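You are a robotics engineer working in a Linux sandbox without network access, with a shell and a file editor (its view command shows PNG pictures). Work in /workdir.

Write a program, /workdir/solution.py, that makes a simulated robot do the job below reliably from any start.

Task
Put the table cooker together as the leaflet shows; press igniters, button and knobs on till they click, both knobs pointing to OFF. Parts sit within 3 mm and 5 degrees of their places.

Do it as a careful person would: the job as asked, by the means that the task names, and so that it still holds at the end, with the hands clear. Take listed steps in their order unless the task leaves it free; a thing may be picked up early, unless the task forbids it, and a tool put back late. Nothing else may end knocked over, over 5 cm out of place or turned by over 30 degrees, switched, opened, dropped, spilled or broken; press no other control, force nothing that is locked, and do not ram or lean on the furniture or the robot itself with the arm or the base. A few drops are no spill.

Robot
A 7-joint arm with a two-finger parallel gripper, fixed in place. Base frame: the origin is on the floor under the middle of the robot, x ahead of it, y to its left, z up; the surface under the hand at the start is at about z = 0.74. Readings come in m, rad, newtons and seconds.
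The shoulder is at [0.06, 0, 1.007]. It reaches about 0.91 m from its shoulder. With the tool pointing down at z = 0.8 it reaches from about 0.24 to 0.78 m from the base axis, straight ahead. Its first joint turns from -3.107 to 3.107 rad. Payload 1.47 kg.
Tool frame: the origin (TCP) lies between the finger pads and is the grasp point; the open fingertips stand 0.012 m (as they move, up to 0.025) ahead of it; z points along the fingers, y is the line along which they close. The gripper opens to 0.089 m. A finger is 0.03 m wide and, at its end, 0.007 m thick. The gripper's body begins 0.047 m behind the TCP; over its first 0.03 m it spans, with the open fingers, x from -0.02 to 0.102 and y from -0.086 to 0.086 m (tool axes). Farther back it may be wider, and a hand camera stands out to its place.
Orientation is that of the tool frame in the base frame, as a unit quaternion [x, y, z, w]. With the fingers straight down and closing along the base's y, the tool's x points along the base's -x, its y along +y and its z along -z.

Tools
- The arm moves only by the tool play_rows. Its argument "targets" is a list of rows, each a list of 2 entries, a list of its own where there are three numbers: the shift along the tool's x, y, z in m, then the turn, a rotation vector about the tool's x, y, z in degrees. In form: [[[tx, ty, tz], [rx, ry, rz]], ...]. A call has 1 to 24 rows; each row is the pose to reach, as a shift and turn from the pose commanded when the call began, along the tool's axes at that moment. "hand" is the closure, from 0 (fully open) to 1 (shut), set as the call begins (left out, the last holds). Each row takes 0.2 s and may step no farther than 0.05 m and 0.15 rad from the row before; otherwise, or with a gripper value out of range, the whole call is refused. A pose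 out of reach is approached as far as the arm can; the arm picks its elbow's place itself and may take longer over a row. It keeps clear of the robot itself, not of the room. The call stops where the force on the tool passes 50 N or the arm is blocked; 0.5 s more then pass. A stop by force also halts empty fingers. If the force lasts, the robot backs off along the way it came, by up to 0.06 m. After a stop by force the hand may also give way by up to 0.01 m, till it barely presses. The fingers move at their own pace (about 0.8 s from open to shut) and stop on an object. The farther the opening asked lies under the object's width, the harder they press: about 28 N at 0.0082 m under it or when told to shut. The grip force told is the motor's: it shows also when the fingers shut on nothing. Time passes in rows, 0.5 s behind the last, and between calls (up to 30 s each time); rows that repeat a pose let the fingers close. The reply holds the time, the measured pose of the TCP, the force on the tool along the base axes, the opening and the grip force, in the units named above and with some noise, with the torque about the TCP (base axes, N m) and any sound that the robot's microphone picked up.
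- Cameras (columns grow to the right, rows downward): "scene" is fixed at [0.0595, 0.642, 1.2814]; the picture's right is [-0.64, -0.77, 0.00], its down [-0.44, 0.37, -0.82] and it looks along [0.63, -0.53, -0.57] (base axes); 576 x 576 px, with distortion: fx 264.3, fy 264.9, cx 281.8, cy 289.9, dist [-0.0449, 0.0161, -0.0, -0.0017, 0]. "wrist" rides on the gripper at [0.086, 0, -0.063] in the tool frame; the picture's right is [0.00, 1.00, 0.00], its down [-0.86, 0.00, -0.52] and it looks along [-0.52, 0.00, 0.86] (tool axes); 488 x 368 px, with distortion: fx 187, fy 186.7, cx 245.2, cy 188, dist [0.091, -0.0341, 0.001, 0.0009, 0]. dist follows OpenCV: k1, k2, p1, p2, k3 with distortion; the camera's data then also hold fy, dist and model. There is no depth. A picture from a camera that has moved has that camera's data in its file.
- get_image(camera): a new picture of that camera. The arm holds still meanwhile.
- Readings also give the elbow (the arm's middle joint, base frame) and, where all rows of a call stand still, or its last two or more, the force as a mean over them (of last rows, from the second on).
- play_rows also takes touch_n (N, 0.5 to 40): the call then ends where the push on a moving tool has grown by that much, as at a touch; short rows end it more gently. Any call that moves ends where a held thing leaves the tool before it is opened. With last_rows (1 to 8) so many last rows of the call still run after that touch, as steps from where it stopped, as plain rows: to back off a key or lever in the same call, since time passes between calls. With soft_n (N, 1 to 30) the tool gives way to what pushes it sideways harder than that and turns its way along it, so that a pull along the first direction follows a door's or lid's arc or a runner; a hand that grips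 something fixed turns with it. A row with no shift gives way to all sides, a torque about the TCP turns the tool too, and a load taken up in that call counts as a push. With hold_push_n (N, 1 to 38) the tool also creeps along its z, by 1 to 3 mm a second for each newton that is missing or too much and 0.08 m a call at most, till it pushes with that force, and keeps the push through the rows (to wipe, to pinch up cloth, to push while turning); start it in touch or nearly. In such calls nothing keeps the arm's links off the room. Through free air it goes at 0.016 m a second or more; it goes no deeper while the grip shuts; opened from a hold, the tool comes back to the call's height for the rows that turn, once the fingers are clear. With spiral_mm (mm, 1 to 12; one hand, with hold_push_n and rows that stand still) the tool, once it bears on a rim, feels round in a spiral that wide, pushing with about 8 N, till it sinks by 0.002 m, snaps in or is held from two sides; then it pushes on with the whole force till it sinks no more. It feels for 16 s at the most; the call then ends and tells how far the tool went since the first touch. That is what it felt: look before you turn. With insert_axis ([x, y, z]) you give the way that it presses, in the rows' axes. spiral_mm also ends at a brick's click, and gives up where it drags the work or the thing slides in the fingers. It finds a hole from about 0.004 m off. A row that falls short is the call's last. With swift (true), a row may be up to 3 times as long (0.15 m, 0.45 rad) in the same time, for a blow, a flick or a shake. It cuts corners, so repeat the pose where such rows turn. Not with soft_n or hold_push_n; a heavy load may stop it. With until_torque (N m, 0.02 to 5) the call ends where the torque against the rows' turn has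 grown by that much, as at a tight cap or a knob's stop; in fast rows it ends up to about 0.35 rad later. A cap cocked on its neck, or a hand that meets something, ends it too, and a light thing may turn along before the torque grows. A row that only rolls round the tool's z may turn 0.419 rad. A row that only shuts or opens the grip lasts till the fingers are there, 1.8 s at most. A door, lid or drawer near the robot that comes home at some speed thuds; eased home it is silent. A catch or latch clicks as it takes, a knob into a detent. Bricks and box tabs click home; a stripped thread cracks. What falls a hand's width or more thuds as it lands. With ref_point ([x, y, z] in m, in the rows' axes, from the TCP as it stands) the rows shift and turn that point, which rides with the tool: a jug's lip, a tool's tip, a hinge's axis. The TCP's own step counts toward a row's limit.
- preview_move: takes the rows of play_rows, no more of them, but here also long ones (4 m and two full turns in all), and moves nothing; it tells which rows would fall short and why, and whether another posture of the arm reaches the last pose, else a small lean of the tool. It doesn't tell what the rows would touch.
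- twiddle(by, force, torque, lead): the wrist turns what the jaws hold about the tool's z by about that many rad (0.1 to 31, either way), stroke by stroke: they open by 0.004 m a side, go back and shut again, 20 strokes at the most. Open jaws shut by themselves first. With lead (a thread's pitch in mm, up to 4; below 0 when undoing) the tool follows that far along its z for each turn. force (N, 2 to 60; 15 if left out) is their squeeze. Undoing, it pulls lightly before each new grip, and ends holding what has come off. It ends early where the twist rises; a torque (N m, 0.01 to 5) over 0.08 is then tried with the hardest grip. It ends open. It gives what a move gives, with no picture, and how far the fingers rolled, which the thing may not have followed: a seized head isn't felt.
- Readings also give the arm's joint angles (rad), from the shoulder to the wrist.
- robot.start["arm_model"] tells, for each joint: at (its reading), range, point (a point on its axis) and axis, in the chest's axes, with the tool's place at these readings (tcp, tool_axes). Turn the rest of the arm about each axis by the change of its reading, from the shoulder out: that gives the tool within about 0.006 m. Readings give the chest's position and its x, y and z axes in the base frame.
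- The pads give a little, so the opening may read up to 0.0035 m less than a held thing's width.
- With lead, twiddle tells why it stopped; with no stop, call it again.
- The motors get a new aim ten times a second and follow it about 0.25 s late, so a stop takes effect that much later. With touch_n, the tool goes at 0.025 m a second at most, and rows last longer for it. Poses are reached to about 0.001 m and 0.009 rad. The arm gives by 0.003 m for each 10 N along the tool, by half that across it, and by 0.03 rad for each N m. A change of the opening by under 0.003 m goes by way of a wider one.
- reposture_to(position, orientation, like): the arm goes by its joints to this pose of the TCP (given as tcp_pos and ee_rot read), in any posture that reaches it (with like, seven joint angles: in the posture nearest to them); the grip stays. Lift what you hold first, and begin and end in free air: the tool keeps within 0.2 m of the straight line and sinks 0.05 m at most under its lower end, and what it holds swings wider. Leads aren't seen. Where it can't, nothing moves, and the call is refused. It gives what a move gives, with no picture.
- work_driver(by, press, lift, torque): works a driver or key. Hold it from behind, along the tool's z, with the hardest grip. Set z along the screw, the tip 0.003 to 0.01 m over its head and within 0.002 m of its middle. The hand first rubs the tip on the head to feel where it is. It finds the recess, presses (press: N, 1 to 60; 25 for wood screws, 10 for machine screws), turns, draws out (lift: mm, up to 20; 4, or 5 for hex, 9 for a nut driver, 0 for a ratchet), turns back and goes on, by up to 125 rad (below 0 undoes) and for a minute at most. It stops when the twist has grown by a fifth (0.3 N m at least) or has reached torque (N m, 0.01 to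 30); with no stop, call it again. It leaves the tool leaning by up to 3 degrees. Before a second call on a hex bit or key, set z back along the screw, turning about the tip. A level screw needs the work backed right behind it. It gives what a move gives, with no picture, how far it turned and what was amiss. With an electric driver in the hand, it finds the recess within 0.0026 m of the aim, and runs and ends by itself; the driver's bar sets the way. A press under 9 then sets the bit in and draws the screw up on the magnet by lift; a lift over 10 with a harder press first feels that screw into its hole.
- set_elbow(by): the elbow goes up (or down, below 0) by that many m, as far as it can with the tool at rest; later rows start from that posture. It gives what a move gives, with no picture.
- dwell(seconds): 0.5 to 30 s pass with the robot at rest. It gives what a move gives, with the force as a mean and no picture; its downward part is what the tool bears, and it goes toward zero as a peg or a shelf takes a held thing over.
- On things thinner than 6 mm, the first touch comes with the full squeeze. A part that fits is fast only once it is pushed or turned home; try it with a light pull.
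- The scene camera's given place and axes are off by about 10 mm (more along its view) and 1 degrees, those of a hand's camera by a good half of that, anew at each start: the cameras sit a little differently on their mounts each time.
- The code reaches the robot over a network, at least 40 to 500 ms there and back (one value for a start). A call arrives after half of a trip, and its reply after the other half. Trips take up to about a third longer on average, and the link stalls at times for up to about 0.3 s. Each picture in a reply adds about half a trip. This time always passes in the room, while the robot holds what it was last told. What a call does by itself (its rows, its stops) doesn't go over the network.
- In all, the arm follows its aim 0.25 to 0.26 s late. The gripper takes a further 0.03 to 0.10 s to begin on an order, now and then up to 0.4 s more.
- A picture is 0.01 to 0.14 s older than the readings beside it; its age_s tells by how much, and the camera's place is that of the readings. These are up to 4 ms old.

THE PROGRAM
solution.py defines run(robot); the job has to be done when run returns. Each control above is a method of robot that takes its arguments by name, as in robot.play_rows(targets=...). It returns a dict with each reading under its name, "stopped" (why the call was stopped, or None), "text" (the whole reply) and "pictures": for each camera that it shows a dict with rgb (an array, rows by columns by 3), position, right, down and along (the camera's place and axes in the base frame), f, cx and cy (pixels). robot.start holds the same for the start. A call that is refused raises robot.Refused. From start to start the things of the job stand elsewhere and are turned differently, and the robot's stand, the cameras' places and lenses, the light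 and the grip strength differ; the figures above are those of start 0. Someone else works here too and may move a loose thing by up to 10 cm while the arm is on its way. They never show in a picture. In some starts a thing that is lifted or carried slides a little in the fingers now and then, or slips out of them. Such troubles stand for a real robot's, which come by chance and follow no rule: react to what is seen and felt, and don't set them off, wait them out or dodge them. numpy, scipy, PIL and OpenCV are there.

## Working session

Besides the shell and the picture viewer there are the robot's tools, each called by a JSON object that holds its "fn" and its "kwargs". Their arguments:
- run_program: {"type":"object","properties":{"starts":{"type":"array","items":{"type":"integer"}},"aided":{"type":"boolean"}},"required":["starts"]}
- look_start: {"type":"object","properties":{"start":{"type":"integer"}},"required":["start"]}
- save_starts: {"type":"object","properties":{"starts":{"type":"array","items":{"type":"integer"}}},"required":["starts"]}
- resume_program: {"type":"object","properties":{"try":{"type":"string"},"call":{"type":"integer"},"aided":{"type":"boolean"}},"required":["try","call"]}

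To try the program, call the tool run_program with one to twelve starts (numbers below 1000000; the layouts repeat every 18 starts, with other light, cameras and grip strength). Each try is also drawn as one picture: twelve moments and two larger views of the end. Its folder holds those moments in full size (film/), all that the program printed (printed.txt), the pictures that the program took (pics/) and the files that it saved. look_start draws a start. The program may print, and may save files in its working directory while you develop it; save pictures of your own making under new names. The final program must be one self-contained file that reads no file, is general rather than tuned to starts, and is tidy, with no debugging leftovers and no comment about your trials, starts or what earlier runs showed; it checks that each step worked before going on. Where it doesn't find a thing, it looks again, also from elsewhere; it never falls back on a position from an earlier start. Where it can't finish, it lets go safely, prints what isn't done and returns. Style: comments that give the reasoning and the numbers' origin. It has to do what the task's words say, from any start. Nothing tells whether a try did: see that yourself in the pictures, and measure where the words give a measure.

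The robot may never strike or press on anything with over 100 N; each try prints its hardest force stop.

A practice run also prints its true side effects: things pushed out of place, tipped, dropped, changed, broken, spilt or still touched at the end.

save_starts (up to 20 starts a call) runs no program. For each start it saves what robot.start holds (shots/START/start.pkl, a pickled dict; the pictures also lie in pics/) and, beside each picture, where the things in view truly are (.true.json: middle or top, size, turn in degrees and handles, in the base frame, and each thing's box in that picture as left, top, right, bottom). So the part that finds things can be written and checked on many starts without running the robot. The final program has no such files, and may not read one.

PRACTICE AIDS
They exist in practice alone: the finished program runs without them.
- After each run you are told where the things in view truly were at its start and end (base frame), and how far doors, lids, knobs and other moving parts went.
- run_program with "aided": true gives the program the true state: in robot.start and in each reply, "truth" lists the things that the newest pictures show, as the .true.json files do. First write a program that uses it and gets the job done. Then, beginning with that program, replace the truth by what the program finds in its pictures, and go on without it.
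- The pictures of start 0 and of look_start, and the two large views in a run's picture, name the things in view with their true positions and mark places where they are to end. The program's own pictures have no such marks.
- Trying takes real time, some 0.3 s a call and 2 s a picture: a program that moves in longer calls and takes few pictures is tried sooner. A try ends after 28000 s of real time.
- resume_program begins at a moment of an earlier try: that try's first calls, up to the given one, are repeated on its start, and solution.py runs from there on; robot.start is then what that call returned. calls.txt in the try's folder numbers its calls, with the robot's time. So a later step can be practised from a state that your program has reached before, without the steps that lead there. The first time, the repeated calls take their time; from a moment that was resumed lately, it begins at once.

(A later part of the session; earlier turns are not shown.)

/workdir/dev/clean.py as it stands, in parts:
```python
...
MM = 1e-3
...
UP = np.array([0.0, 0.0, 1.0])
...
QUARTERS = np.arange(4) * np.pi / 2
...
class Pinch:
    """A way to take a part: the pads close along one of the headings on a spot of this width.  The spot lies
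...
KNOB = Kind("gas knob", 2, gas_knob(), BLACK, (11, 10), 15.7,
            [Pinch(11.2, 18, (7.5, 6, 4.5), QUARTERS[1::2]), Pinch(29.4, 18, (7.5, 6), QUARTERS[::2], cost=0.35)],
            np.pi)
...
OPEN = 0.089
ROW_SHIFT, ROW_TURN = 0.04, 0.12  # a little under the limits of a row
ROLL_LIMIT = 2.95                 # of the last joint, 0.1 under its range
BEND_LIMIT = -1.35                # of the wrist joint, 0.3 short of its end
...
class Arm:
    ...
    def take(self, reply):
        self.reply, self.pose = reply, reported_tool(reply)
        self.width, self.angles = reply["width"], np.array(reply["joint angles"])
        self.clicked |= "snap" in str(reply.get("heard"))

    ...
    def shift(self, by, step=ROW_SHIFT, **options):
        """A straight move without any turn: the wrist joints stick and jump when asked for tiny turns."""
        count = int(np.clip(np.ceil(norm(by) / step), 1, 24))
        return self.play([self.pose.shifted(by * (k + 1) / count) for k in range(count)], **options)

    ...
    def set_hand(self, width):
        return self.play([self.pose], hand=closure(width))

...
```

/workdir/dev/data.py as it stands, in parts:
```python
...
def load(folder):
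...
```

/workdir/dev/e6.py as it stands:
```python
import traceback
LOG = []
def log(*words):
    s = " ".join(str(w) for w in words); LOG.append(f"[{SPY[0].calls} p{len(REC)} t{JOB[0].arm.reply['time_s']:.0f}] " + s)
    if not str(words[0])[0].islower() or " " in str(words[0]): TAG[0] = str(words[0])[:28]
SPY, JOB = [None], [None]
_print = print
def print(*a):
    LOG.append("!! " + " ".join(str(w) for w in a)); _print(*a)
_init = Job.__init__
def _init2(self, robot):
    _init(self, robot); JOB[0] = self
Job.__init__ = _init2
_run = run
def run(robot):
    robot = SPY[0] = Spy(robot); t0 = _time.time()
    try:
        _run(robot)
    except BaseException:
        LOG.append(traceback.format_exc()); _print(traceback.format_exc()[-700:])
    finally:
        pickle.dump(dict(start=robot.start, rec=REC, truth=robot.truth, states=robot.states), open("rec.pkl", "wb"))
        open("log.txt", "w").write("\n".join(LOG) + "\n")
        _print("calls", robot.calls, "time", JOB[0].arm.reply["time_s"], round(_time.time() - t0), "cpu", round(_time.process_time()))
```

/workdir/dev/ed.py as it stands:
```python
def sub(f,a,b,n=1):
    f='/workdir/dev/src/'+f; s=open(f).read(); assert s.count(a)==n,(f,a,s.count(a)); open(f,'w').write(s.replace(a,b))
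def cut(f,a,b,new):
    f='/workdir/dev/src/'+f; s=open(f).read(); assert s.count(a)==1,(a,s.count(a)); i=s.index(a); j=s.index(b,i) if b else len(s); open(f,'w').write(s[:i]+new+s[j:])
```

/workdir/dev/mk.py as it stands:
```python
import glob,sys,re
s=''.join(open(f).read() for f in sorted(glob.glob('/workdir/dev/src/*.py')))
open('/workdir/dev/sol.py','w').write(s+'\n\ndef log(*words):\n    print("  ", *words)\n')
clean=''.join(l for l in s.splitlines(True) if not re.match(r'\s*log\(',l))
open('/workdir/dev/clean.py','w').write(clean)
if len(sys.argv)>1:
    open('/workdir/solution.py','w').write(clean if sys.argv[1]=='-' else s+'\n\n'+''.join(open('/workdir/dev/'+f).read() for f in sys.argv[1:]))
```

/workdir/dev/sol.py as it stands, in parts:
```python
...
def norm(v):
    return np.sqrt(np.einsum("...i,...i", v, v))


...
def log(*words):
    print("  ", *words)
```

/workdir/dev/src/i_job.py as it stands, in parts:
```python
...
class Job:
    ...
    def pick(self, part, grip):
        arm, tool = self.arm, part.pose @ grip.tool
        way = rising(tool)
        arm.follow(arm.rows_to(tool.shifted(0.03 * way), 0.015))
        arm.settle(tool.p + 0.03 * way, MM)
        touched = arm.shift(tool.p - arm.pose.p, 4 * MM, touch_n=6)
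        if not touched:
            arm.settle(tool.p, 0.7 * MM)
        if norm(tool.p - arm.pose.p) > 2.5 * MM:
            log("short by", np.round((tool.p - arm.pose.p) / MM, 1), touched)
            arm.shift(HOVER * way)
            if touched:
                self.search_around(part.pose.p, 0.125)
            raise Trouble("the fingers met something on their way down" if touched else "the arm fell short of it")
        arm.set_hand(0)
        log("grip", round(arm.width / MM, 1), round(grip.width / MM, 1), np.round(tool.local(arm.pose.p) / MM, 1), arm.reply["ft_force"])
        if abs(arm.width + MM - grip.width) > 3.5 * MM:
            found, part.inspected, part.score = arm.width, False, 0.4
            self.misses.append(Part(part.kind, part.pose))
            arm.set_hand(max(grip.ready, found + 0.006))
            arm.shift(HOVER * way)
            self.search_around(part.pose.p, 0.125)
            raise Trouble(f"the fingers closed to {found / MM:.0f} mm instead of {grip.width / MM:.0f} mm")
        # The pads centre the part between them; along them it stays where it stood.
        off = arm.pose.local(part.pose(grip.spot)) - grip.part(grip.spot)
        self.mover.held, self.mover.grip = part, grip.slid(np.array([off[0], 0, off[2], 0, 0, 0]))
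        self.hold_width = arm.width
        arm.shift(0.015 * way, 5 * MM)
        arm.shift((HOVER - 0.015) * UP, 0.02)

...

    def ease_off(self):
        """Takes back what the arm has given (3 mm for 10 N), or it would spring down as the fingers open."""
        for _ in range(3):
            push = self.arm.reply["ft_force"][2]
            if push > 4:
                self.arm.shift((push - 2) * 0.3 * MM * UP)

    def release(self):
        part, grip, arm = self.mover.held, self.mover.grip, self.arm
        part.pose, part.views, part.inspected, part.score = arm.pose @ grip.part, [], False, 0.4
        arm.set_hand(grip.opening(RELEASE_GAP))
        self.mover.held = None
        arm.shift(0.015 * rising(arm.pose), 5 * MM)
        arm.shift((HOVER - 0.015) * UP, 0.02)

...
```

```bash
cd /workdir/runs; cat > /tmp/b5.py <<'EOF'
import glob,re
n=0
for f in sorted(glob.glob('/workdir/runs/0[12]*/log.txt')):
    L=open(f).read().split('\n'); name=''
    for i,l in enumerate(L):
        if ' direct ' in l or ' halt ' in l: name=' '.join(l.split()[3:6])
        m=re.search(r'in hand \[(.*?)\] \[(.*?)\] \[(.*?)\] ([\d.]+)$',l)
        if m:
            n+=1
            if float(m[4])>2.5:
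                nxt=next((x for x in L[i+1:i+8] if 'touch' in x or '!!' in x or 'set down' in x),'')
                print(f.split('/')[3],name,'|',l.split('] ',1)[0][1:],m[1],'|',m[2],'|',m[3].split()[1],'|',m[4],'->',nxt.split('] ',1)[-1][:40])
print(n)
EOF
python3 /tmp/b5.py | cut -c1-170 | tail -70
```

```text
013_start31 left drip ring | 110 p29 t200 0.57 0.69 | -1.  -0.5 -3.5 | 0.9 | 3.5 -> touch 8.8 drop 8.0 False
016_start49 left drip ring | 98 p29 t242 0.28 0.69 | -1.8 -0.4 -3.6 | 1.2 | 4.0 -> touch 8.9 drop 8.0 False
017_start60 right igniter halt | 170 p45 t450 0.47 0.53 | -5.9  0.   4.7 | -4.2 | 7.7 -> set down 0.0 0.0015
017_start65 left drip ring | 177 p52 t465 0.43 0.7  |  0.2  0.  -0.9 | -3.8 | 2.6 -> touch 16.3 drop 6.0 False
017_start65 left drip ring | 187 p54 t476 0.5  0.74 |  0.2  0.1 -1.2 | -4.3 | 2.8 -> touch 16.3 drop 6.0 False
017_start65 left drip ring | 227 p61 t551 0.48 0.76 |  0.2 -0.1 -0.9 | -3.7 | 2.7 -> touch 15.6 drop 6.0 False
017_start65 left drip ring | 236 p63 t560 0.49 0.75 |  0.1 -0.2 -0.9 | -3.6 | 2.6 -> touch 15.9 drop 6.0 False
017_start65 left drip ring | 328 p79 t726 0.5  0.77 | -0.3  0.1  0.  | -4.9 | 2.9 -> touch 17.1 drop 6.0 False
017_start65 left drip ring | 366 p86 t802 0.47 0.76 |  0.3  0.1 -0.9 | -3.7 | 2.6 -> touch 15.9 drop 6.0 False
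017_start65 left drip ring | 375 p88 t811 0.54 0.76 |  0.1  0.1 -0.8 | -4. | 2.7 -> touch 16.5 drop 6.0 False
017_start65 left drip ring | 420 p95 t894 0.44 0.64 |  0.4  0.3 -1.3 | -3.4 | 3.4 -> touch 15.9 drop 6.0 False
017_start65 left drip ring | 430 p97 t904 0.48 0.69 |  0.1  0.2 -1.1 | -3.7 | 3.1 -> touch 16.0 drop 6.0 False
018_start55 left gas knob | 614 p144 t1373 0.24 0.33 | -1.5 -0.1  6.  | -7.8 | 7.2 -> touch 3.1 drop 0.0 False
018_start62 large flame cap | 778 p167 t2573 0.45 0.58 | -0.4  0.  -0.2 | -12. | 3.3 -> touch 2.4 drop 2.0 False
018_start62 left pan support | 834 p180 t2706 0.33 0.5  |  1.6  0.2 -1.  | -8. | 8.8 -> touch 12.0 drop 0.0 False
018_start62 left pan support | 1068 p249 t3283 0.49 0.53 | 0.8 0.1 1.5 | -3.3 | 2.6 -> touch 10.6 drop 0.0 False
018_start62 left pan support | 1221 p286 t3685 0.23 0.44 | -0.8  0.2  0.6 | 11.6 | 12.3 -> touch 3.5 drop 0.0 False
018_start65 right igniter halt | 217 p71 t566 0.46 0.47 | -7.1  0.2  7.9 | 1.3 | 10.6 -> set down -2.1 0
019_start73 left pan support | 294 p60 t635 0.52 0.54 | -0.5  0.3 -0.1 | 3.1 | 3.1 -> touch 0.4 drop 0.0 False
019_start74 right gas knob | 388 p76 t745 0.22 0.39 |  7.6 -0.2  7.7 | -17.4 | 9.3 -> !! right gas knob: there is no clear way
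019_start75 small burner body | 174 p42 t346 0.57 0.58 | -0.1  0.3  3.  | -1.1 | 3.0 -> touch 0.6 drop 0.0 False
019_start82 left drip ring | 115 p32 t228 0.5  0.76 |  3.9  0.2 -0.3 | 0.9 | 4.3 -> touch 5.9 drop 6.0 False
019_start82 large burner body | 164 p39 t301 0.52 0.59 | 0.4 0.  2.6 | 0.6 | 2.7 -> touch 13.6 drop 2.0 False
019_start83 right igniter halt | 103 p31 t237 0.39 0.4  | -5.9 -0.2  6.1 | 12.4 | 9.3 -> set down -0.4 0.0015
026_start126 right pan support | 293 p56 t531 0.55 0.58 | -0.   0.1 -0.1 | 4.5 | 4.6 -> touch 0.3 drop 0.0 False
026_start128 right pan support | 353 p71 t708 0.54 0.61 | -0.8 -0.  -0.3 | 4.2 | 4.0 -> touch 1.8 drop 0.0 False
026_start130 left pan support | 290 p56 t512 0.74 0.56 | -0.4  0.2  0.4 | 3.3 | 3.7 -> touch 0.9 drop 0.0 False
027_start136 left drip ring | 98 p29 t228 0.47 0.73 |  3.1  0.1 -0.1 | 0.2 | 3.5 -> touch 5.9 drop 6.0 False
027_start138 left pan support | 306 p61 t672 0.56 0.57 | -0.3  0.2 -0.1 | 4. | 4.1 -> touch 0.3 drop 0.0 False
027_start139 left drip ring | 103 p29 t220 0.72 0.71 | -1.1 -0.6 -0.9 | -1.2 | 2.6 -> touch 8.2 drop 8.0 False
777
```

```bash
cd /workdir/dev; export OMP_NUM_THREADS=1 OPENBLAS_NUM_THREADS=1; cat > /tmp/b6.py <<'EOF'
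import pickle,numpy as np,cv2,sys
d=pickle.load(open('/workdir/runs/'+sys.argv[1]+'/rec.pkl','rb')); R=d['rec']
ims=[R[int(i)]['rgb'][:368,:488] for i in sys.argv[2:]]
while len(ims)%3: ims.append(0*ims[0])
cv2.imwrite('/tmp/o.png',np.vstack([np.hstack(ims[i:i+3]) for i in range(0,len(ims),3)])[...,::-1])
EOF
PYTHONPATH=.:$PYTHONPATH python3 /tmp/b6.py 027_start138 37 39 41
```

```text
(no output)
```

View /tmp/o.png

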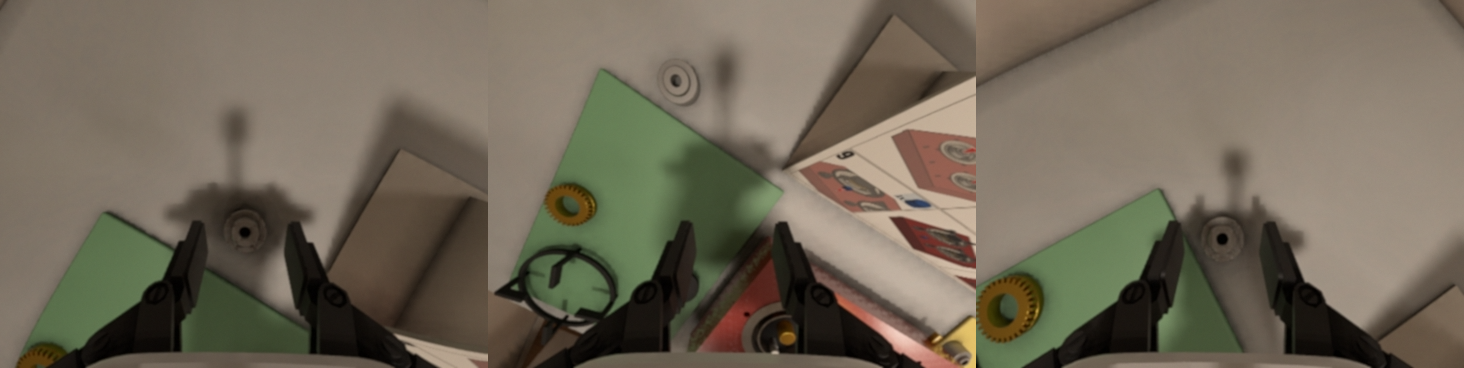

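```bash
cd /workdir/dev; python3 mk.py rec.py e6.py; awk 'length>120' clean.py
```

```text
(no output)
```

{"fn": "run_program", "kwargs": {"starts": [141,142,143,144,145,146,147,148,149]}}

```text
start 141: the program ran to its end; ended at 646 s after 390 calls; force stops 0; side effects: none; picture: runs/028_start141/film.png
truly, at the start (base frame, m): table cooker middle [0.455, 0.034, 0.774], turned -90.0 degrees; drip ring middle [0.58, 0.467, 0.754], turned 168.0 degrees; large burner body middle [0.504, 0.259, 0.761], turned 146.0 degrees; large flame crown middle [0.72, 0.311, 0.746], turned -104.0 degrees; large flame cap middle [0.417, 0.264, 0.754], turned -90.0 degrees; pan support middle [0.335, 0.407, 0.769], turned -169.0 degrees; drip ring middle [0.558, -0.422, 0.753], turned 129.0 degrees; small burner body middle [0.593, -0.228, 0.761], turned -14.0 degrees; small flame crown middle [0.712, -0.287, 0.746], turned -50.0 degrees; small flame cap middle [0.421, -0.214, 0.754], turned -91.0 degrees; pan support middle [0.388, -0.352, 0.769], turned 4.0 degrees; gas knob middle [0.257, 0.081, 0.751], turned 15.0 degrees; igniter middle [0.31, -0.029, 0.75], turned -173.0 degrees; gas knob middle [0.322, -0.181, 0.759], turned -42.0 degrees; spark button middle [0.285, 0.023, 0.747], turned 72.0 degrees; yellow prep board middle [0.445, -0.281, 0.747], turned -90.0 degrees
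truly, at the end (base frame, m): table cooker middle [0.455, 0.034, 0.774], turned -90.0 degrees; drip ring middle [0.47, 0.119, 0.795], turned 153.0 degrees; large flame crown middle [0.47, 0.12, 0.814], turned -119.0 degrees; large flame cap middle [0.47, 0.121, 0.82], turned -120.0 degrees; pan support middle [0.47, 0.12, 0.813], turned 90.0 degrees; drip ring middle [0.471, -0.05, 0.795], turned 159.0 degrees; small burner body middle [0.47, -0.051, 0.799], turned 15.0 degrees; small flame crown middle [0.47, -0.051, 0.814], turned 85.0 degrees; small flame cap middle [0.47, -0.051, 0.82], turned -61.0 degrees; pan support middle [0.469, -0.049, 0.813], turned 90.0 degrees; igniter middle [0.441, -0.051, 0.797], turned -159.0 degrees; gas knob middle [0.366, 0.119, 0.811], turned -90.0 degrees; igniter middle [0.441, 0.119, 0.797], turned -173.0 degrees; gas knob middle [0.366, -0.051, 0.811], turned -90.0 degrees; spark button middle [0.366, 0.034, 0.808], turned 72.0 degrees; table cooker leaflet middle [0.742, -0.019, 0.873], turned -90.0 degrees
The cooker is assembled.
calls 390 time 645.9 1215 cpu 174

start 142: the program ran to its end; ended at 707 s after 403 calls; force stops 0; side effects: none; picture: runs/028_start142/film.png
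truly, at the start (base frame, m): table cooker middle [0.333, 0.452, 0.774], turned -45.0 degrees; drip ring middle [0.109, 0.808, 0.754], turned -33.0 degrees; large burner body middle [0.26, 0.74, 0.761], turned -121.0 degrees; large flame crown middle [0.199, 0.692, 0.754], turned 98.0 degrees; large flame cap middle [0.144, 0.588, 0.754], turned -45.0 degrees; pan support middle [-0.02, 0.672, 0.769], turned 52.0 degrees; drip ring middle [0.676, 0.283, 0.754], turned 146.0 degrees; small burner body middle [0.586, 0.38, 0.761], turned -45.0 degrees; small flame crown middle [0.499, 0.311, 0.754], turned -156.0 degrees; small flame cap middle [0.704, 0.41, 0.746], turned -57.0 degrees; pan support middle [0.564, 0.122, 0.769], turned 15.0 degrees; gas knob middle [0.211, 0.327, 0.751], turned -72.0 degrees; igniter middle [0.402, 0.248, 0.758], turned -120.0 degrees; gas knob middle [0.293, 0.268, 0.751], turned 18.0 degrees; spark button middle [0.483, 0.003, 0.747], turned 127.0 degrees; yellow prep board middle [0.549, 0.222, 0.747], turned -45.0 degrees
truly, at the end (base frame, m): table cooker middle [0.333, 0.451, 0.774], turned -45.0 degrees; drip ring middle [0.285, 0.522, 0.795], turned -34.0 degrees; large burner body middle [0.284, 0.522, 0.799], turned -136.0 degrees; large flame crown middle [0.283, 0.522, 0.814], turned 83.0 degrees; large flame cap middle [0.284, 0.521, 0.82], turned -75.0 degrees; pan support middle [0.284, 0.523, 0.813], turned 45.0 degrees; drip ring middle [0.404, 0.401, 0.795], turned 177.0 degrees; small flame crown middle [0.404, 0.402, 0.814], turned -97.0 degrees; small flame cap middle [0.405, 0.402, 0.82], turned -41.0 degrees; pan support middle [0.403, 0.403, 0.813], turned 45.0 degrees; igniter middle [0.383, 0.382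, 0.797], turned 150.0 degrees; gas knob middle [0.21, 0.449, 0.811], turned -44.0 degrees; gas knob middle [0.33, 0.328, 0.811], turned -45.0 degrees; spark button middle [0.27, 0.388, 0.808], turned 158.0 degrees; table cooker leaflet middle [0.527, 0.646, 0.873], turned -45.0 degrees; yellow prep board middle [0.549, 0.222, 0.747], turned -45.0 degrees
The cooker is assembled.
calls 403 time 707.2 1273 cpu 174

start 143: the program ran to its end; ended at 649 s after 397 calls; force stops 0; side effects: none; picture: runs/028_start143/film.png
truly, at the start (base frame, m): table cooker middle [0.275, -0.368, 0.774], turned -135.0 degrees; drip ring middle [0.593, -0.171, 0.754], turned -135.0 degrees; large burner body middle [0.528, -0.296, 0.761], turned -135.0 degrees; large flame crown middle [0.692, -0.309, 0.746], turned 81.0 degrees; large flame cap middle [0.302, -0.066, 0.751], turned 120.0 degrees; pan support middle [0.459, 0.039, 0.765], turned 164.0 degrees; drip ring middle [0.102, -0.724, 0.754], turned 151.0 degrees; small burner body middle [0.078, -0.595, 0.761], turned -112.0 degrees; small flame crown middle [0.173, -0.588, 0.754], turned 12.0 degrees; small flame cap middle [-0.001, -0.365, 0.747], turned -41.0 degrees; pan support middle [-0.075, -0.584, 0.769], turned 148.0 degrees; igniter middle [0.179, -0.231, 0.75], turned 62.0 degrees; gas knob middle [0.506, -0.241, 0.759], turned 58.0 degrees; igniter middle [0.16, -0.201, 0.75], turned -22.0 degrees; gas knob middle [0.069, -0.344, 0.751], turned -24.0 degrees; spark button middle [0.144, -0.255, 0.747], turned 21.0 degrees
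truly, at the end (base frame, m): table cooker middle [0.275, -0.368, 0.774], turned -135.0 degrees; drip ring middle [0.346, -0.319, 0.795], turned -165.0 degrees; large burner body middle [0.346, -0.319, 0.799], turned -150.0 degrees; large flame crown middle [0.346, -0.319, 0.814], turned 65.0 degrees; large flame cap middle [0.346, -0.319, 0.82], turned 106.0 degrees; pan support middle [0.346, -0.319, 0.813], turned 135.0 degrees; drip ring middle [0.225, -0.439, 0.795], turned -152.0 degrees; small flame crown middle [0.225, -0.439, 0.814], turned 27.0 degrees; small flame cap middle [0.225, -0.439, 0.82], turned -41.0 degrees; pan support middle [0.225, -0.439, 0.813], turned -135.0 degrees; igniter middle [0.205, -0.419, 0.797], turned 76.0 degrees; gas knob middle [0.152, -0.365, 0.811], turned -135.0 degrees; igniter middle [0.326, -0.299, 0.797], turned -9.0 degrees; gas knob middle [0.272, -0.245, 0.811], turned -135.0 degrees; spark button middle [0.212, -0.305, 0.808], turned 21.0 degrees; yellow prep board middle [0.045, -0.584, 0.747], turned -135.0 degrees
The cooker is assembled.
calls 397 time 649.2 1282 cpu 181

start 144: the program ran to its end; ended at 770 s after 448 calls; force stops 0; side effects: none; picture: runs/028_start144/film.png
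truly, at the start (base frame, m): table cooker middle [0.555, 0.184, 0.774], turned -90.0 degrees; drip ring middle [0.637, 0.599, 0.754], turned 127.0 degrees; large burner body middle [0.753, 0.441, 0.753], turned 37.0 degrees; large flame crown middle [0.51, 0.427, 0.754], turned 52.0 degrees; large flame cap middle [0.369, 0.232, 0.746], turned 174.0 degrees; pan support middle [0.463, 0.567, 0.769], turned 97.0 degrees; drip ring middle [0.711, -0.159, 0.754], turned 173.0 degrees; small burner body middle [0.485, -0.141, 0.761], turned -30.0 degrees; small flame crown middle [0.365, -0.075, 0.753], turned 0.0 degrees; small flame cap middle [0.482, -0.033, 0.754], turned -180.0 degrees; pan support middle [0.495, -0.275, 0.765], turned 151.0 degrees; igniter middle [0.36, 0.165, 0.75], turned 179.0 degrees; gas knob middle [0.357, 0.407, 0.759], turned 166.0 degrees; igniter middle [0.406, 0.118, 0.75], turned -65.0 degrees; gas knob middle [0.359, 0.02, 0.751], turned 146.0 degrees; spark button middle [0.373, 0.091, 0.747], turned 6.0 degrees
truly, at the end (base frame, m): table cooker middle [0.621, 0.195, 0.774], turned -88.0 degrees; drip ring middle [0.634, 0.279, 0.795], turned 83.0 degrees; large burner body middle [0.633, 0.28, 0.799], turned 40.0 degrees; large flame crown middle [0.634, 0.279, 0.814], turned 39.0 degrees; large flame cap middle [0.634, 0.279, 0.82], turned 175.0 degrees; pan support middle [0.632, 0.28, 0.813], turned 2.0 degrees; drip ring middle [0.637, 0.11, 0.795], turned -170.0 degrees; small burner body middle [0.638, 0.111, 0.799], turned 4.0 degrees; small flame crown middle [0.637, 0.11, 0.814], turned 1.0 degrees; small flame cap middle [0.637, 0.11, 0.82], turned -163.0 degrees; pan support middle [0.637, 0.11, 0.813],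 turned -88.0 degrees; gas knob middle [0.529, 0.277, 0.811], turned -88.0 degrees; igniter middle [0.605, 0.279, 0.797], turned -110.0 degrees; gas knob middle [0.534, 0.107, 0.811], turned -89.0 degrees; spark button middle [0.532, 0.192, 0.808], turned 7.0 degrees; table cooker leaflet middle [0.838, 0.169, 0.873], turned -90.0 degrees
left igniter: the cooker was no longer where it had been seen
left drip ring: the small burner body was no longer where it had been seen
right pan support: it slipped out of the fingers
The cooker is assembled.
calls 448 time 769.7 1430 cpu 214

start 145: the program ran to its end; ended at 686 s after 402 calls; force stops 0; side effects: none; picture: runs/028_start145/film.png
truly, at the start (base frame, m): table cooker middle [0.455, 0.034, 0.774], turned -90.0 degrees; drip ring middle [0.54, 0.399, 0.754], turned -90.0 degrees; large burner body middle [0.505, 0.282, 0.761], turned 83.0 degrees; large flame crown middle [0.671, 0.39, 0.746], turned -124.0 degrees; large flame cap middle [0.417, 0.264, 0.754], turned -90.0 degrees; pan support middle [0.338, 0.464, 0.765], turned -22.0 degrees; drip ring middle [0.622, -0.334, 0.754], turned -125.0 degrees; small burner body middle [0.689, -0.217, 0.753], turned 68.0 degrees; small flame crown middle [0.466, -0.209, 0.754], turned 35.0 degrees; small flame cap middle [0.497, -0.387, 0.754], turned -56.0 degrees; pan support middle [0.328, -0.405, 0.765], turned -82.0 degrees; igniter middle [0.257, 0.171, 0.75], turned -17.0 degrees; gas knob middle [0.264, 0.218, 0.757], turned -130.0 degrees; gas knob middle [0.282, -0.091, 0.751], turned -115.0 degrees; spark button middle [0.298, 0.078, 0.747], turned -173.0 degrees; green prep board middle [0.445, 0.349, 0.747], turned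 -90.0 degrees
truly, at the end (base frame, m): table cooker middle [0.455, 0.034, 0.774], turned -90.0 degrees; drip ring middle [0.469, 0.119, 0.795], turned -120.0 degrees; large burner body middle [0.469, 0.119, 0.799], turned 67.0 degrees; large flame crown middle [0.47, 0.12, 0.814], turned -171.0 degrees; large flame cap middle [0.47, 0.119, 0.82], turned -120.0 degrees; pan support middle [0.47, 0.119, 0.813], turned -89.0 degrees; drip ring middle [0.47, -0.051, 0.795], turned -96.0 degrees; small burner body middle [0.47, -0.051, 0.799], turned 139.0 degrees; small flame crown middle [0.47, -0.051, 0.814], turned 65.0 degrees; small flame cap middle [0.47, -0.051, 0.82], turned -10.0 degrees; pan support middle [0.471, -0.051, 0.813], turned 0.0 degrees; gas knob middle [0.366, 0.119, 0.811], turned -90.0 degrees; igniter middle [0.441, -0.051, 0.797], turned 58.0 degrees; gas knob middle [0.366, -0.051, 0.811], turned -90.0 degrees; spark button middle [0.366, 0.034, 0.808], turned -172.0 degrees; yellow prep board middle [0.445, -0.281, 0.747], turned -90.0 degrees
large flame crown: it slipped out of the fingers
The cooker is assembled.
calls 402 time 686.0 1202 cpu 196

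start 146: the program ran to its end; ended at 723 s after 393 calls; force stops 0; side effects: none; picture: runs/028_start146/film.png
truly, at the start (base frame, m): table cooker middle [0.455, 0.134, 0.774], turned -90.0 degrees; drip ring middle [0.565, 0.591, 0.753], turned 148.0 degrees; large burner body middle [0.52, 0.439, 0.761], turned 94.0 degrees; large flame crown middle [0.722, 0.377, 0.746], turned -92.0 degrees; large flame cap middle [0.444, 0.397, 0.754], turned -36.0 degrees; pan support middle [0.333, 0.553, 0.769], turned 21.0 degrees; drip ring middle [0.596, -0.221, 0.754], turned -127.0 degrees; small burner body middle [0.379, -0.081, 0.761], turned 158.0 degrees; small flame crown middle [0.286, 0.212, 0.746], turned 95.0 degrees; small flame cap middle [0.286, -0.023, 0.746], turned 126.0 degrees; pan support middle [0.405, -0.267, 0.769], turned 71.0 degrees; gas knob middle [0.248, 0.405, 0.751], turned 81.0 degrees; igniter middle [0.408, -0.145, 0.758], turned -113.0 degrees; gas knob middle [0.271, 0.085, 0.751], turned -160.0 degrees; spark button middle [0.484, -0.119, 0.755], turned 100.0 degrees; yellow prep board middle [0.439, -0.185, 0.747], turned -90.0 degrees
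truly, at the end (base frame, m): table cooker middle [0.455, 0.134, 0.774], turned -90.0 degrees; drip ring middle [0.469, 0.218, 0.795], turned 89.0 degrees; large burner body middle [0.47, 0.219, 0.799], turned 74.0 degrees; large flame crown middle [0.47, 0.219, 0.814], turned -76.0 degrees; large flame cap middle [0.47, 0.219, 0.82], turned -52.0 degrees; pan support middle [0.471, 0.218, 0.813], turned 0.0 degrees; drip ring middle [0.47, 0.05, 0.795], turned -97.0 degrees; small burner body middle [0.47, 0.049, 0.799], turned 173.0 degrees; small flame crown middle [0.47, 0.049, 0.814], turned 80.0 degrees; small flame cap middle [0.47, 0.049, 0.82], turned 127.0 degrees; pan support middle [0.47, 0.049, 0.813], turned 90.0 degrees; igniter middle [0.441, 0.219, 0.797], turned 41.0 degrees; gas knob middle [0.366, 0.049, 0.811], turned -91.0 degrees; gas knob middle [0.366, 0.219, 0.811], turned -90.0 degrees; spark button middle [0.366, 0.134, 0.808], turned 144.0 degrees; table cooker leaflet middle [0.74, 0.095, 0.873], turned -87.0 degrees
The cooker is assembled.
calls 393 time 723.1 1256 cpu 175

start 147: the program ran to its end; ended at 700 s after 409 calls; force stops 1, the hardest at 50 N; side effects: none; picture: runs/028_start147/film.png
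truly, at the start (base frame, m): table cooker middle [0.333, 0.381, 0.774], turned -45.0 degrees; drip ring middle [0.192, 0.73, 0.754], turned 31.0 degrees; large burner body middle [0.13, 0.353, 0.753], turned 22.0 degrees; large flame crown middle [0.139, 0.603, 0.754], turned -80.0 degrees; large flame cap middle [0.078, 0.527, 0.754], turned 71.0 degrees; pan support middle [-0.07, 0.632, 0.765], turned 28.0 degrees; drip ring middle [0.691, 0.163, 0.754], turned -90.0 degrees; small burner body middle [0.656, 0.305, 0.759], turned 92.0 degrees; small flame crown middle [0.556, 0.245, 0.754], turned 91.0 degrees; small flame cap middle [0.263, 0.202, 0.746], turned -180.0 degrees; pan support middle [0.539, 0.005, 0.765], turned -97.0 degrees; gas knob middle [0.05, 0.429, 0.759], turned 27.0 degrees; gas knob middle [0.47, 0.207, 0.759], turned -82.0 degrees; spark button middle [0.329, 0.109, 0.747], turned 58.0 degrees; yellow prep board middle [0.549, 0.151, 0.747], turned -45.0 degrees
truly, at the end (base frame, m): table cooker middle [0.333, 0.381, 0.774], turned -45.0 degrees; drip ring middle [0.284, 0.451, 0.795], turned -60.0 degrees; large burner body middle [0.284, 0.452, 0.799], turned 13.0 degrees; large flame crown middle [0.284, 0.452, 0.814], turned -110.0 degrees; large flame cap middle [0.284, 0.451, 0.82], turned 40.0 degrees; pan support middle [0.283, 0.452, 0.813], turned -45.0 degrees; drip ring middle [0.405, 0.331, 0.795], turned -60.0 degrees; small burner body middle [0.404, 0.332, 0.799], turned 45.0 degrees; small flame crown middle [0.404, 0.332, 0.814], turned 105.0 degrees; small flame cap middle [0.404, 0.331, 0.82], turned -180.0 degrees; pan support middle [0.404, 0.331, 0.813], turned -45.0 degrees; igniter middle [0.384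, 0.311, 0.797], turned 141.0 degrees; gas knob middle [0.21, 0.378, 0.811], turned -45.0 degrees; gas knob middle [0.33, 0.258, 0.811], turned -45.0 degrees; spark button middle [0.27, 0.318, 0.808], turned 87.0 degrees; yellow prep board middle [0.549, 0.151, 0.747], turned -45.0 degrees
The cooker is assembled.
calls 409 time 699.5 1347 cpu 179

start 148: the program ran to its end; ended at 611 s after 382 calls; force stops 0; side effects: none; picture: runs/028_start148/film.png
truly, at the start (base frame, m): table cooker middle [0.555, 0.084, 0.774], turned -90.0 degrees; drip ring middle [0.739, 0.435, 0.752], turned 42.0 degrees; large burner body middle [0.662, 0.313, 0.761], turned 90.0 degrees; large flame crown middle [0.384, 0.077, 0.746], turned -167.0 degrees; large flame cap middle [0.517, 0.314, 0.754], turned -90.0 degrees; pan support middle [0.397, 0.52, 0.765], turned 77.0 degrees; drip ring middle [0.647, -0.367, 0.754], turned 104.0 degrees; small burner body middle [0.696, -0.258, 0.761], turned -116.0 degrees; small flame crown middle [0.596, -0.223, 0.754], turned -107.0 degrees; small flame cap middle [0.522, -0.156, 0.754], turned -61.0 degrees; pan support middle [0.461, -0.353, 0.769], turned -13.0 degrees; gas knob middle [0.441, 0.29, 0.759], turned -60.0 degrees; igniter middle [0.401, -0.067, 0.75], turned 130.0 degrees; gas knob middle [0.441, -0.147, 0.759], turned -72.0 degrees; spark button middle [0.36, -0.035, 0.747], turned 160.0 degrees; yellow prep board middle [0.536, -0.256, 0.747], turned -90.0 degrees
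truly, at the end (base frame, m): table cooker middle [0.555, 0.084, 0.774], turned -90.0 degrees; drip ring middle [0.57, 0.0, 0.795], turned 26.0 degrees; large burner body middle [0.57, 0.169, 0.799], turned 75.0 degrees; large flame crown middle [0.57, 0.169, 0.814], turned -167.0 degrees; large flame cap middle [0.569, 0.169, 0.82], turned -120.0 degrees; pan support middle [0.57, 0.17, 0.813], turned 0.0 degrees; drip ring middle [0.569, 0.17, 0.795], turned 161.0 degrees; small burner body middle [0.57, -0.001, 0.799], turned -102.0 degrees; small flame crown middle [0.569, -0.001, 0.814], turned -77.0 degrees; small flame cap middle [0.569, -0.001, 0.82], turned -48.0 degrees; pan support middle [0.571, 0.0, 0.813], turned 0.0 degrees; gas knob middle [0.466, 0.169, 0.811], turned -90.0 degrees; gas knob middle [0.466, -0.001, 0.811], turned -90.0 degrees; spark button middle [0.466, 0.084, 0.808], turned 173.0 degrees; table cooker leaflet middle [0.85, 0.118, 0.873], turned -90.0 degrees; yellow prep board middle [0.536, -0.256, 0.747], turned -90.0 degrees
The cooker is assembled.
calls 382 time 610.6 1148 cpu 171

start 149: the program ran to its end; ended at 761 s after 377 calls; force stops 0; side effects: none; picture: runs/028_start149/film.png
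truly, at the start (base frame, m): table cooker middle [0.505, 0.134, 0.774], turned -90.0 degrees; drip ring middle [0.567, 0.607, 0.752], turned 164.0 degrees; large burner body middle [0.609, 0.408, 0.761], turned -60.0 degrees; large flame crown middle [0.353, 0.57, 0.754], turned -2.0 degrees; large flame cap middle [0.623, 0.485, 0.754], turned -178.0 degrees; pan support middle [0.341, 0.422, 0.769], turned -51.0 degrees; drip ring middle [0.68, -0.232, 0.753], turned 75.0 degrees; small burner body middle [0.543, -0.122, 0.761], turned 129.0 degrees; small flame crown middle [0.562, -0.29, 0.754], turned 21.0 degrees; small flame cap middle [0.467, -0.096, 0.754], turned -90.0 degrees; pan support middle [0.444, -0.314, 0.765], turned 85.0 degrees; igniter middle [0.36, 0.163, 0.75], turned 78.0 degrees; gas knob middle [0.315, 0.214, 0.751], turned 111.0 degrees; igniter middle [0.576, -0.212, 0.758], turned 57.0 degrees; gas knob middle [0.322, 0.08, 0.751], turned -127.0 degrees; spark button middle [0.357, -0.004, 0.747], turned 166.0 degrees
truly, at the end (base frame, m): table cooker middle [0.505, 0.134, 0.774], turned -90.0 degrees; drip ring middle [0.519, 0.22, 0.795], turned 104.0 degrees; large burner body middle [0.519, 0.22, 0.799], turned -60.0 degrees; large flame crown middle [0.519, 0.219, 0.814], turned -32.0 degrees; large flame cap middle [0.52, 0.219, 0.82], turned 168.0 degrees; pan support middle [0.52, 0.219, 0.813], turned -90.0 degrees; drip ring middle [0.521, 0.05, 0.795], turned 106.0 degrees; small burner body middle [0.519, 0.049, 0.799], turned 143.0 degrees; small flame crown middle [0.519, 0.049, 0.814], turned 51.0 degrees; small flame cap middle [0.52, 0.05, 0.82], turned -75.0 degrees; pan support middle [0.519, 0.049,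 0.813], turned 90.0 degrees; igniter middle [0.491, 0.219, 0.797], turned 78.0 degrees; gas knob middle [0.416, 0.219, 0.811], turned -90.0 degrees; igniter middle [0.491, 0.049, 0.797], turned 70.0 degrees; gas knob middle [0.416, 0.049, 0.811], turned -90.0 degrees; spark button middle [0.416, 0.134, 0.808], turned 166.0 degrees
The cooker is assembled.
calls 377 time 760.5 1326 cpu 174
```

```bash
cd /workdir/dev; cat > /tmp/b7.py <<'EOF'
import pickle,numpy as np,sys
d=pickle.load(open('/workdir/runs/'+sys.argv[1]+'/rec.pkl','rb')); S=d['states']
for i,s in enumerate(S):
    st=s[4]['stopped'] or ''
    if 'passed' in st or 'limit' in st or '50' in st or (s[4]['ft_force'] and np.linalg.norm(s[4]['ft_force'])>28):
        for t in S[max(i-2,0):i+3]:
            o=t[4]; print(t[0],t[1],t[2],{k:v for k,v in t[3].items() if k not in('targets','insert_axis')},o['time_s'],o['tcp_pos'],o['ft_force'],o['width'],(o['stopped'] or '')[:110],o['heard'])
        print()
EOF
python3 /tmp/b7.py 028_start147; grep -h "push\|pull\|stop:" /workdir/runs/028_start147/log.txt; cat /workdir/runs/028_start147/printed.txt | tail -5; grep -i "stop" /workdir/runs/028_start147/calls.txt | grep -v "changed by as much" | cut -c1-200 | head
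```

```text
335 play_rows 1 {} 586.4 [0.0502, 0.4279, 0.783] [-1.6, -0.5, 6.5] 0.0222  None
336 play_rows 1 {} 587.3 [0.05, 0.4279, 0.783] [0.6, -0.7, 6.3] 0.0219  None
337 play_rows 1 {'hand': 1.0} 588.3 [0.0491, 0.4268, 0.7831] [0.8, -1.9, 1.3] 0.0119 stopped in row 1: the force on the tool passed its limit at 50 N (the readings are from after the stop); the c None
338 play_rows 3 {} 589.6 [0.0483, 0.4266, 0.7982] [0.8, 0.3, -1.0] 0.0119  None
339 play_rows 2 {} 590.7 [0.0483, 0.4266, 0.8387] [0.0, 0.0, 0.6] 0.0119  None

[337 p58 t588] stop: stopped in row 1: the force on the tool passed its limit at 50 N (the readings are from after the stop); the commanded pose is now the measured one
The cooker is assembled.
calls 409 time 699.5 1347 cpu 179
```

```bash
cd /workdir/dev; export OMP_NUM_THREADS=1 OPENBLAS_NUM_THREADS=1; grep -A9 "left gas knob direct" /workdir/runs/028_start147/log.txt | cut -c1-170; cat > /tmp/b8.py <<'EOF'
import pickle,numpy as np,sys
d=pickle.load(open('/workdir/runs/'+sys.argv[1]+'/rec.pkl','rb')); S=d['states']
for t in S:
    if int(sys.argv[2])<=t[0]<=int(sys.argv[3]):
        o=t[4]; print(t[0],t[1],t[2],{k:v for k,v in t[3].items() if k not in('targets','insert_axis')},o['time_s'],o['tcp_pos'],o['ft_force'],o['width'],(o['stopped'] or '')[:60],o['heard'])
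EOF
python3 /tmp/b8.py 028_start147 328 338; PYTHONPATH=.:$PYTHONPATH python3 - <<'EOF'
import pickle,numpy as np,cv2
R=pickle.load(open('/workdir/runs/028_start147/rec.pkl','rb'))['rec']
ims=[cv2.resize(R[i]['rgb'][130:368,125:365],None,fx=3,fy=3,interpolation=cv2.INTER_CUBIC) for i in (57,58)]
cv2.imwrite('/tmp/o.png',(255*(np.hstack(ims)[...,::-1]/255.)**0.6).astype(np.uint8))
EOF
```

```text
[327 p57 t574] left gas knob direct R 0.43 tilt 0 lean 0 0 roll -0.4 0.4 [0.21  0.379 0.799]
[329 p58 t579] hover [-0.  -0.9  0. ] 0 0.49 0.55 3
[337 p58 t588] stop: stopped in row 1: the force on the tool passed its limit at 50 N (the readings are from after the stop); the commanded pose is now the measured one
[337 p58 t588] grip 11.9 11.2 [-1.  -0.9 -0.6] [0.8, -1.9, 1.3]
[341 p59 t594] in hand [0.73 0.56] [-1.4  0.   0.3] [ 0.4 -1.4  0.1] 1.6
[341 p59 t594] cooker [-0.6 -0.2  0. ] 0.87
[343 p59 t597] over [ 0.1  0.2 -0.1] [ 0.1  0.  -0.1]
[344 p59 t598] touch 9.3 drop 0.0 False
[345 p59 t603] spiral [ 0.6 -0.3  0.6] True stopped in row 4: it sank and bears again, or is held from t
[349 p60 t607] seated [-1.  -0.1  0. ] [-0.  -0.   1.1] [0.73 0.78 0.75] 1.36
328 play_rows 13 {'hand': 0.750561797752809} 578.7 [0.0514, 0.4315, 0.8392] [0.9, 0.4, 0.4] 0.0221  None
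329 get_image 0 {'camera': 'wrist'} None None None None  None
330 play_rows 2 {} 580.5 [0.0495, 0.428, 0.8102] [0.2, 0.6, 0.2] 0.0221  None
331 play_rows 1 {} 581.3 [0.0497, 0.4279, 0.8131] [-0.1, -0.3, -0.1] 0.0221  None
332 play_rows 8 {'touch_n': 6} 583.6 [0.0486, 0.4289, 0.783] [-1.4, -1.4, 3.3] 0.0221  None
333 play_rows 1 {} 584.6 [0.0487, 0.4289, 0.783] [-2.3, -0.4, 4.4] 0.0222  None
334 play_rows 1 {} 585.5 [0.0489, 0.4287, 0.783] [-2.4, 1.4, 3.9] 0.0222  None
335 play_rows 1 {} 586.4 [0.0502, 0.4279, 0.783] [-1.6, -0.5, 6.5] 0.0222  None
336 play_rows 1 {} 587.3 [0.05, 0.4279, 0.783] [0.6, -0.7, 6.3] 0.0219  None
337 play_rows 1 {'hand': 1.0} 588.3 [0.0491, 0.4268, 0.7831] [0.8, -1.9, 1.3] 0.0119 stopped in row 1: the force on the tool passed its limit at  None
338 play_rows 3 {} 589.6 [0.0483, 0.4266, 0.7982] [0.8, 0.3, -1.0] 0.0119  None
```

View /tmp/o.png

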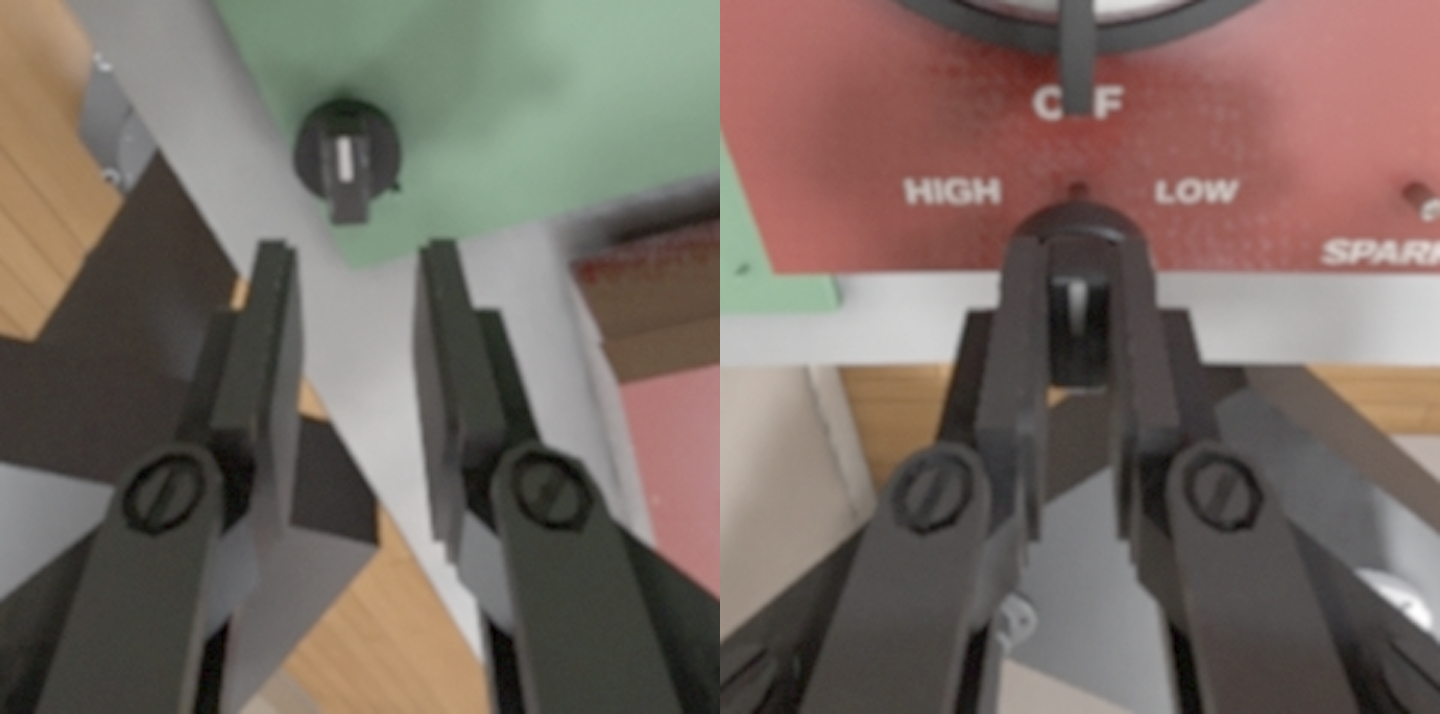

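```bash
cd /workdir/dev; export OMP_NUM_THREADS=1 OPENBLAS_NUM_THREADS=1; cat > /tmp/b9.py <<'EOF'
import pickle,numpy as np,sys,glob
allf=[]
for f in sorted(glob.glob('/workdir/runs/02[678]_*/rec.pkl')):
    S=pickle.load(open(f,'rb'))['states']
    for a,b in zip(S,S[1:]):
        if b[3].get('hand')==1.0 and b[2]==1 and a[4]['ft_force']:
            allf.append(a[4]['ft_force'][2])
            if a[4]['ft_force'][2]>2 or a[4]['stopped'] or np.abs(b[4]['ft_force']).max()>5: print(f[14:26],b[0],a[4]['ft_force'],bool(a[4]['stopped']),'->',b[4]['ft_force'],b[4]['width'])
print(len(allf),np.std(allf),np.percentile(allf,[1,50,95]))
EOF
python3 /tmp/b9.py
```

```text
026_start127 316 [-0.3, -0.2, -0.1] True -> [0.1, -0.3, 1.8] 0.0121
026_start137 370 [0.5, 0.2, 0.8] True -> [-0.3, 1.7, 3.3] 0.0121
027_start133 336 [0.7, 2.0, 2.2] False -> [-1.5, 0.2, 4.3] 0.0119
027_start138 348 [1.5, 0.9, 2.3] False -> [0.5, -1.4, 4.0] 0.0121
027_start140 300 [-0.5, -0.3, 3.2] False -> [-0.7, -1.1, 4.0] 0.0121
027_start150 377 [-0.9, -0.3, 0.6] True -> [-0.7, -0.4, 0.6] 0.0121
027_start155 368 [-0.6, -0.8, 3.2] False -> [0.4, -1.0, 4.2] 0.012
027_start155 390 [-0.3, 0.1, 0.6] True -> [0.7, 0.0, 1.8] 0.0119
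028_start141 315 [0.7, -0.8, -0.5] True -> [0.3, -1.3, 0.3] 0.0118
028_start141 340 [1.3, 2.6, 7.4] False -> [-4.0, 2.6, 9.3] 0.0119
028_start144 391 [-2.4, -2.3, 8.1] False -> [-1.1, 0.8, 7.8] 0.0117
028_start146 312 [-0.1, 0.1, 2.6] False -> [0.2, -0.2, 2.9] 0.0123
028_start146 337 [0.9, 1.3, 4.6] False -> [-0.1, -1.2, 5.7] 0.0118
028_start147 337 [0.6, -0.7, 6.3] False -> [0.8, -1.9, 1.3] 0.0119
028_start147 359 [-5.3, -0.5, 9.9] False -> [-2.5, 0.1, 9.7] 0.0122
028_start149 300 [-0.1, 0.2, 2.3] True -> [-0.1, 0.1, 0.3] 0.0121
028_start149 323 [-0.6, 0.1, 3.6] False -> [-1.5, -0.5, 2.9] 0.0121
412 1.0309455376372387 [-1.     0.     1.145]
```

```bash
cd /workdir/dev; export OMP_NUM_THREADS=1 OPENBLAS_NUM_THREADS=1; cat > /tmp/p1.py <<'EOF'
from ed import *
sub('b_models.py','Pinch(11.2, 18, (7.5, 6, 4.5), QUARTERS[1::2])','Pinch(11.2, 18, (6, 7.5, 4.5), QUARTERS[1::2])')
sub('i_job.py','''else "the arm fell short of it")
        arm.set_hand(0)
''','''else "the arm fell short of it")
        if touched or arm.push > 2.5:  # fingers that bear on something would jam as they shut
            arm.shift((MM + GIVE * max(arm.push, 0)) * way)
        arm.set_hand(0)
''')
cut('i_job.py','    def ease_off','    def release','''    def ease_off(self):
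        """Takes back what the arm has given, or it would spring down as the fingers open."""
        for _ in range(3):
            if self.arm.push > 4:
                self.arm.shift(GIVE * (self.arm.push - 2) * UP)

''')
sub('d_arm.py','''        self.width, self.angles = reply["width"], np.array(reply["joint angles"])
''','''        self.width, self.push, self.angles = reply["width"], reply["ft_force"][2], np.array(reply["joint angles"])
''')
sub('d_arm.py','''ROW_SHIFT, ROW_TURN = 0.04, 0.12  # a little under the limits of a row
''','''GIVE = 0.3 * MM                   # of the arm along the tool, for each newton (given)
ROW_SHIFT, ROW_TURN = 0.04, 0.12  # a little under the limits of a row
''')
EOF
PYTHONPATH=.:$PYTHONPATH python3 /tmp/p1.py; python3 mk.py rec.py e6.py; awk 'length>120' clean.py; python3 -c "
import pickle
d=pickle.load(open('/workdir/runs/028_start147/rec.pkl','rb')); print(d['start']['ft_force']); print({s[1] for s in d['states'] if s[4]['ft_force'] is None}, {s[1] for s in d['states'] if s[4]['ft_force'] is not None})
d=pickle.load(open('/workdir/runs/027_start138/rec.pkl','rb'));print({s[1] for s in d['states'] if s[4]['ft_force'] is None}, {s[1] for s in d['states'] if s[4]['ft_force'] is not None})"; grep -B3 -A14 '!! left igniter' /workdir/runs/028_start144/log.txt | cut -c1-170
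```

```text
[-0.1, 0.3, 0.4]
{'get_image'} {'set_elbow', 'play_rows'}
{'get_image'} {'set_elbow', 'reposture_to', 'play_rows'}
[38 p18 t111] fallen [([0.406, 0.118, 0.75], 0, -146, np.float64(0.74))]
[38 p18 t111] left igniter direct R 0.42 tilt 0 lean 0 0 roll 0.1 0.5 [0.542 0.269 0.785]
[43 p20 t128] cooker [-0.2  0.2 -0. ] 0.03
!! left igniter: the cooker was no longer where it had been seen
[46 p22 t130] left igniter direct R 0.42 tilt 0 lean 0 0 roll -0.5 0.4 [0.605 0.279 0.785]
[48 p23 t140] hover [ 0.2 -0.   0. ] 0 0.74 0.63 3
[53 p23 t146] grip 10.7 10.2 [0.4 0.4 0.2] [-0.5, -0.3, 0.1]
[57 p24 t152] in hand [0.69 0.51] [-0.4  0.1  0.1] [-0.2 -0.3 -0. ] 0.5
[57 p24 t152] cooker [-0.6  0.2  0. ] 0.67
[62 p24 t156] over [-0.4 -0.3 -0. ] [-0.   0.5 -0.2]
[63 p24 t158] touch 7.5 drop 0.0 False
[64 p24 t160] spiral [0.1 0.1 0.1] True stopped in row 4: it sank and bears again, or is held from t
[68 p25 t164] seated [ 0.6 -1.2  0. ] [ 0.  0. -0.] [0.66 0.64 0.68] 
[74 p28 t173] fallen [([0.36, 0.165, 0.75], 0, -81, np.float64(0.63))]
[74 p28 t173] right igniter direct R 0.4 tilt 0 lean 0 0 roll -0.0 0.2 [0.61  0.109 0.785]
[76 p29 t186] hover [-0. -0.  0.] 0 0.63 0.61 3
[80 p29 t192] grip 10.4 10.2 [ 0.6 -0.3  0.3] [0.6, -0.4, 0.2]
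[84 p30 t197] in hand [0.61 0.46] [-0.3  0.2 -0.4] [-0.2  1.1  0. ] 0.5
```

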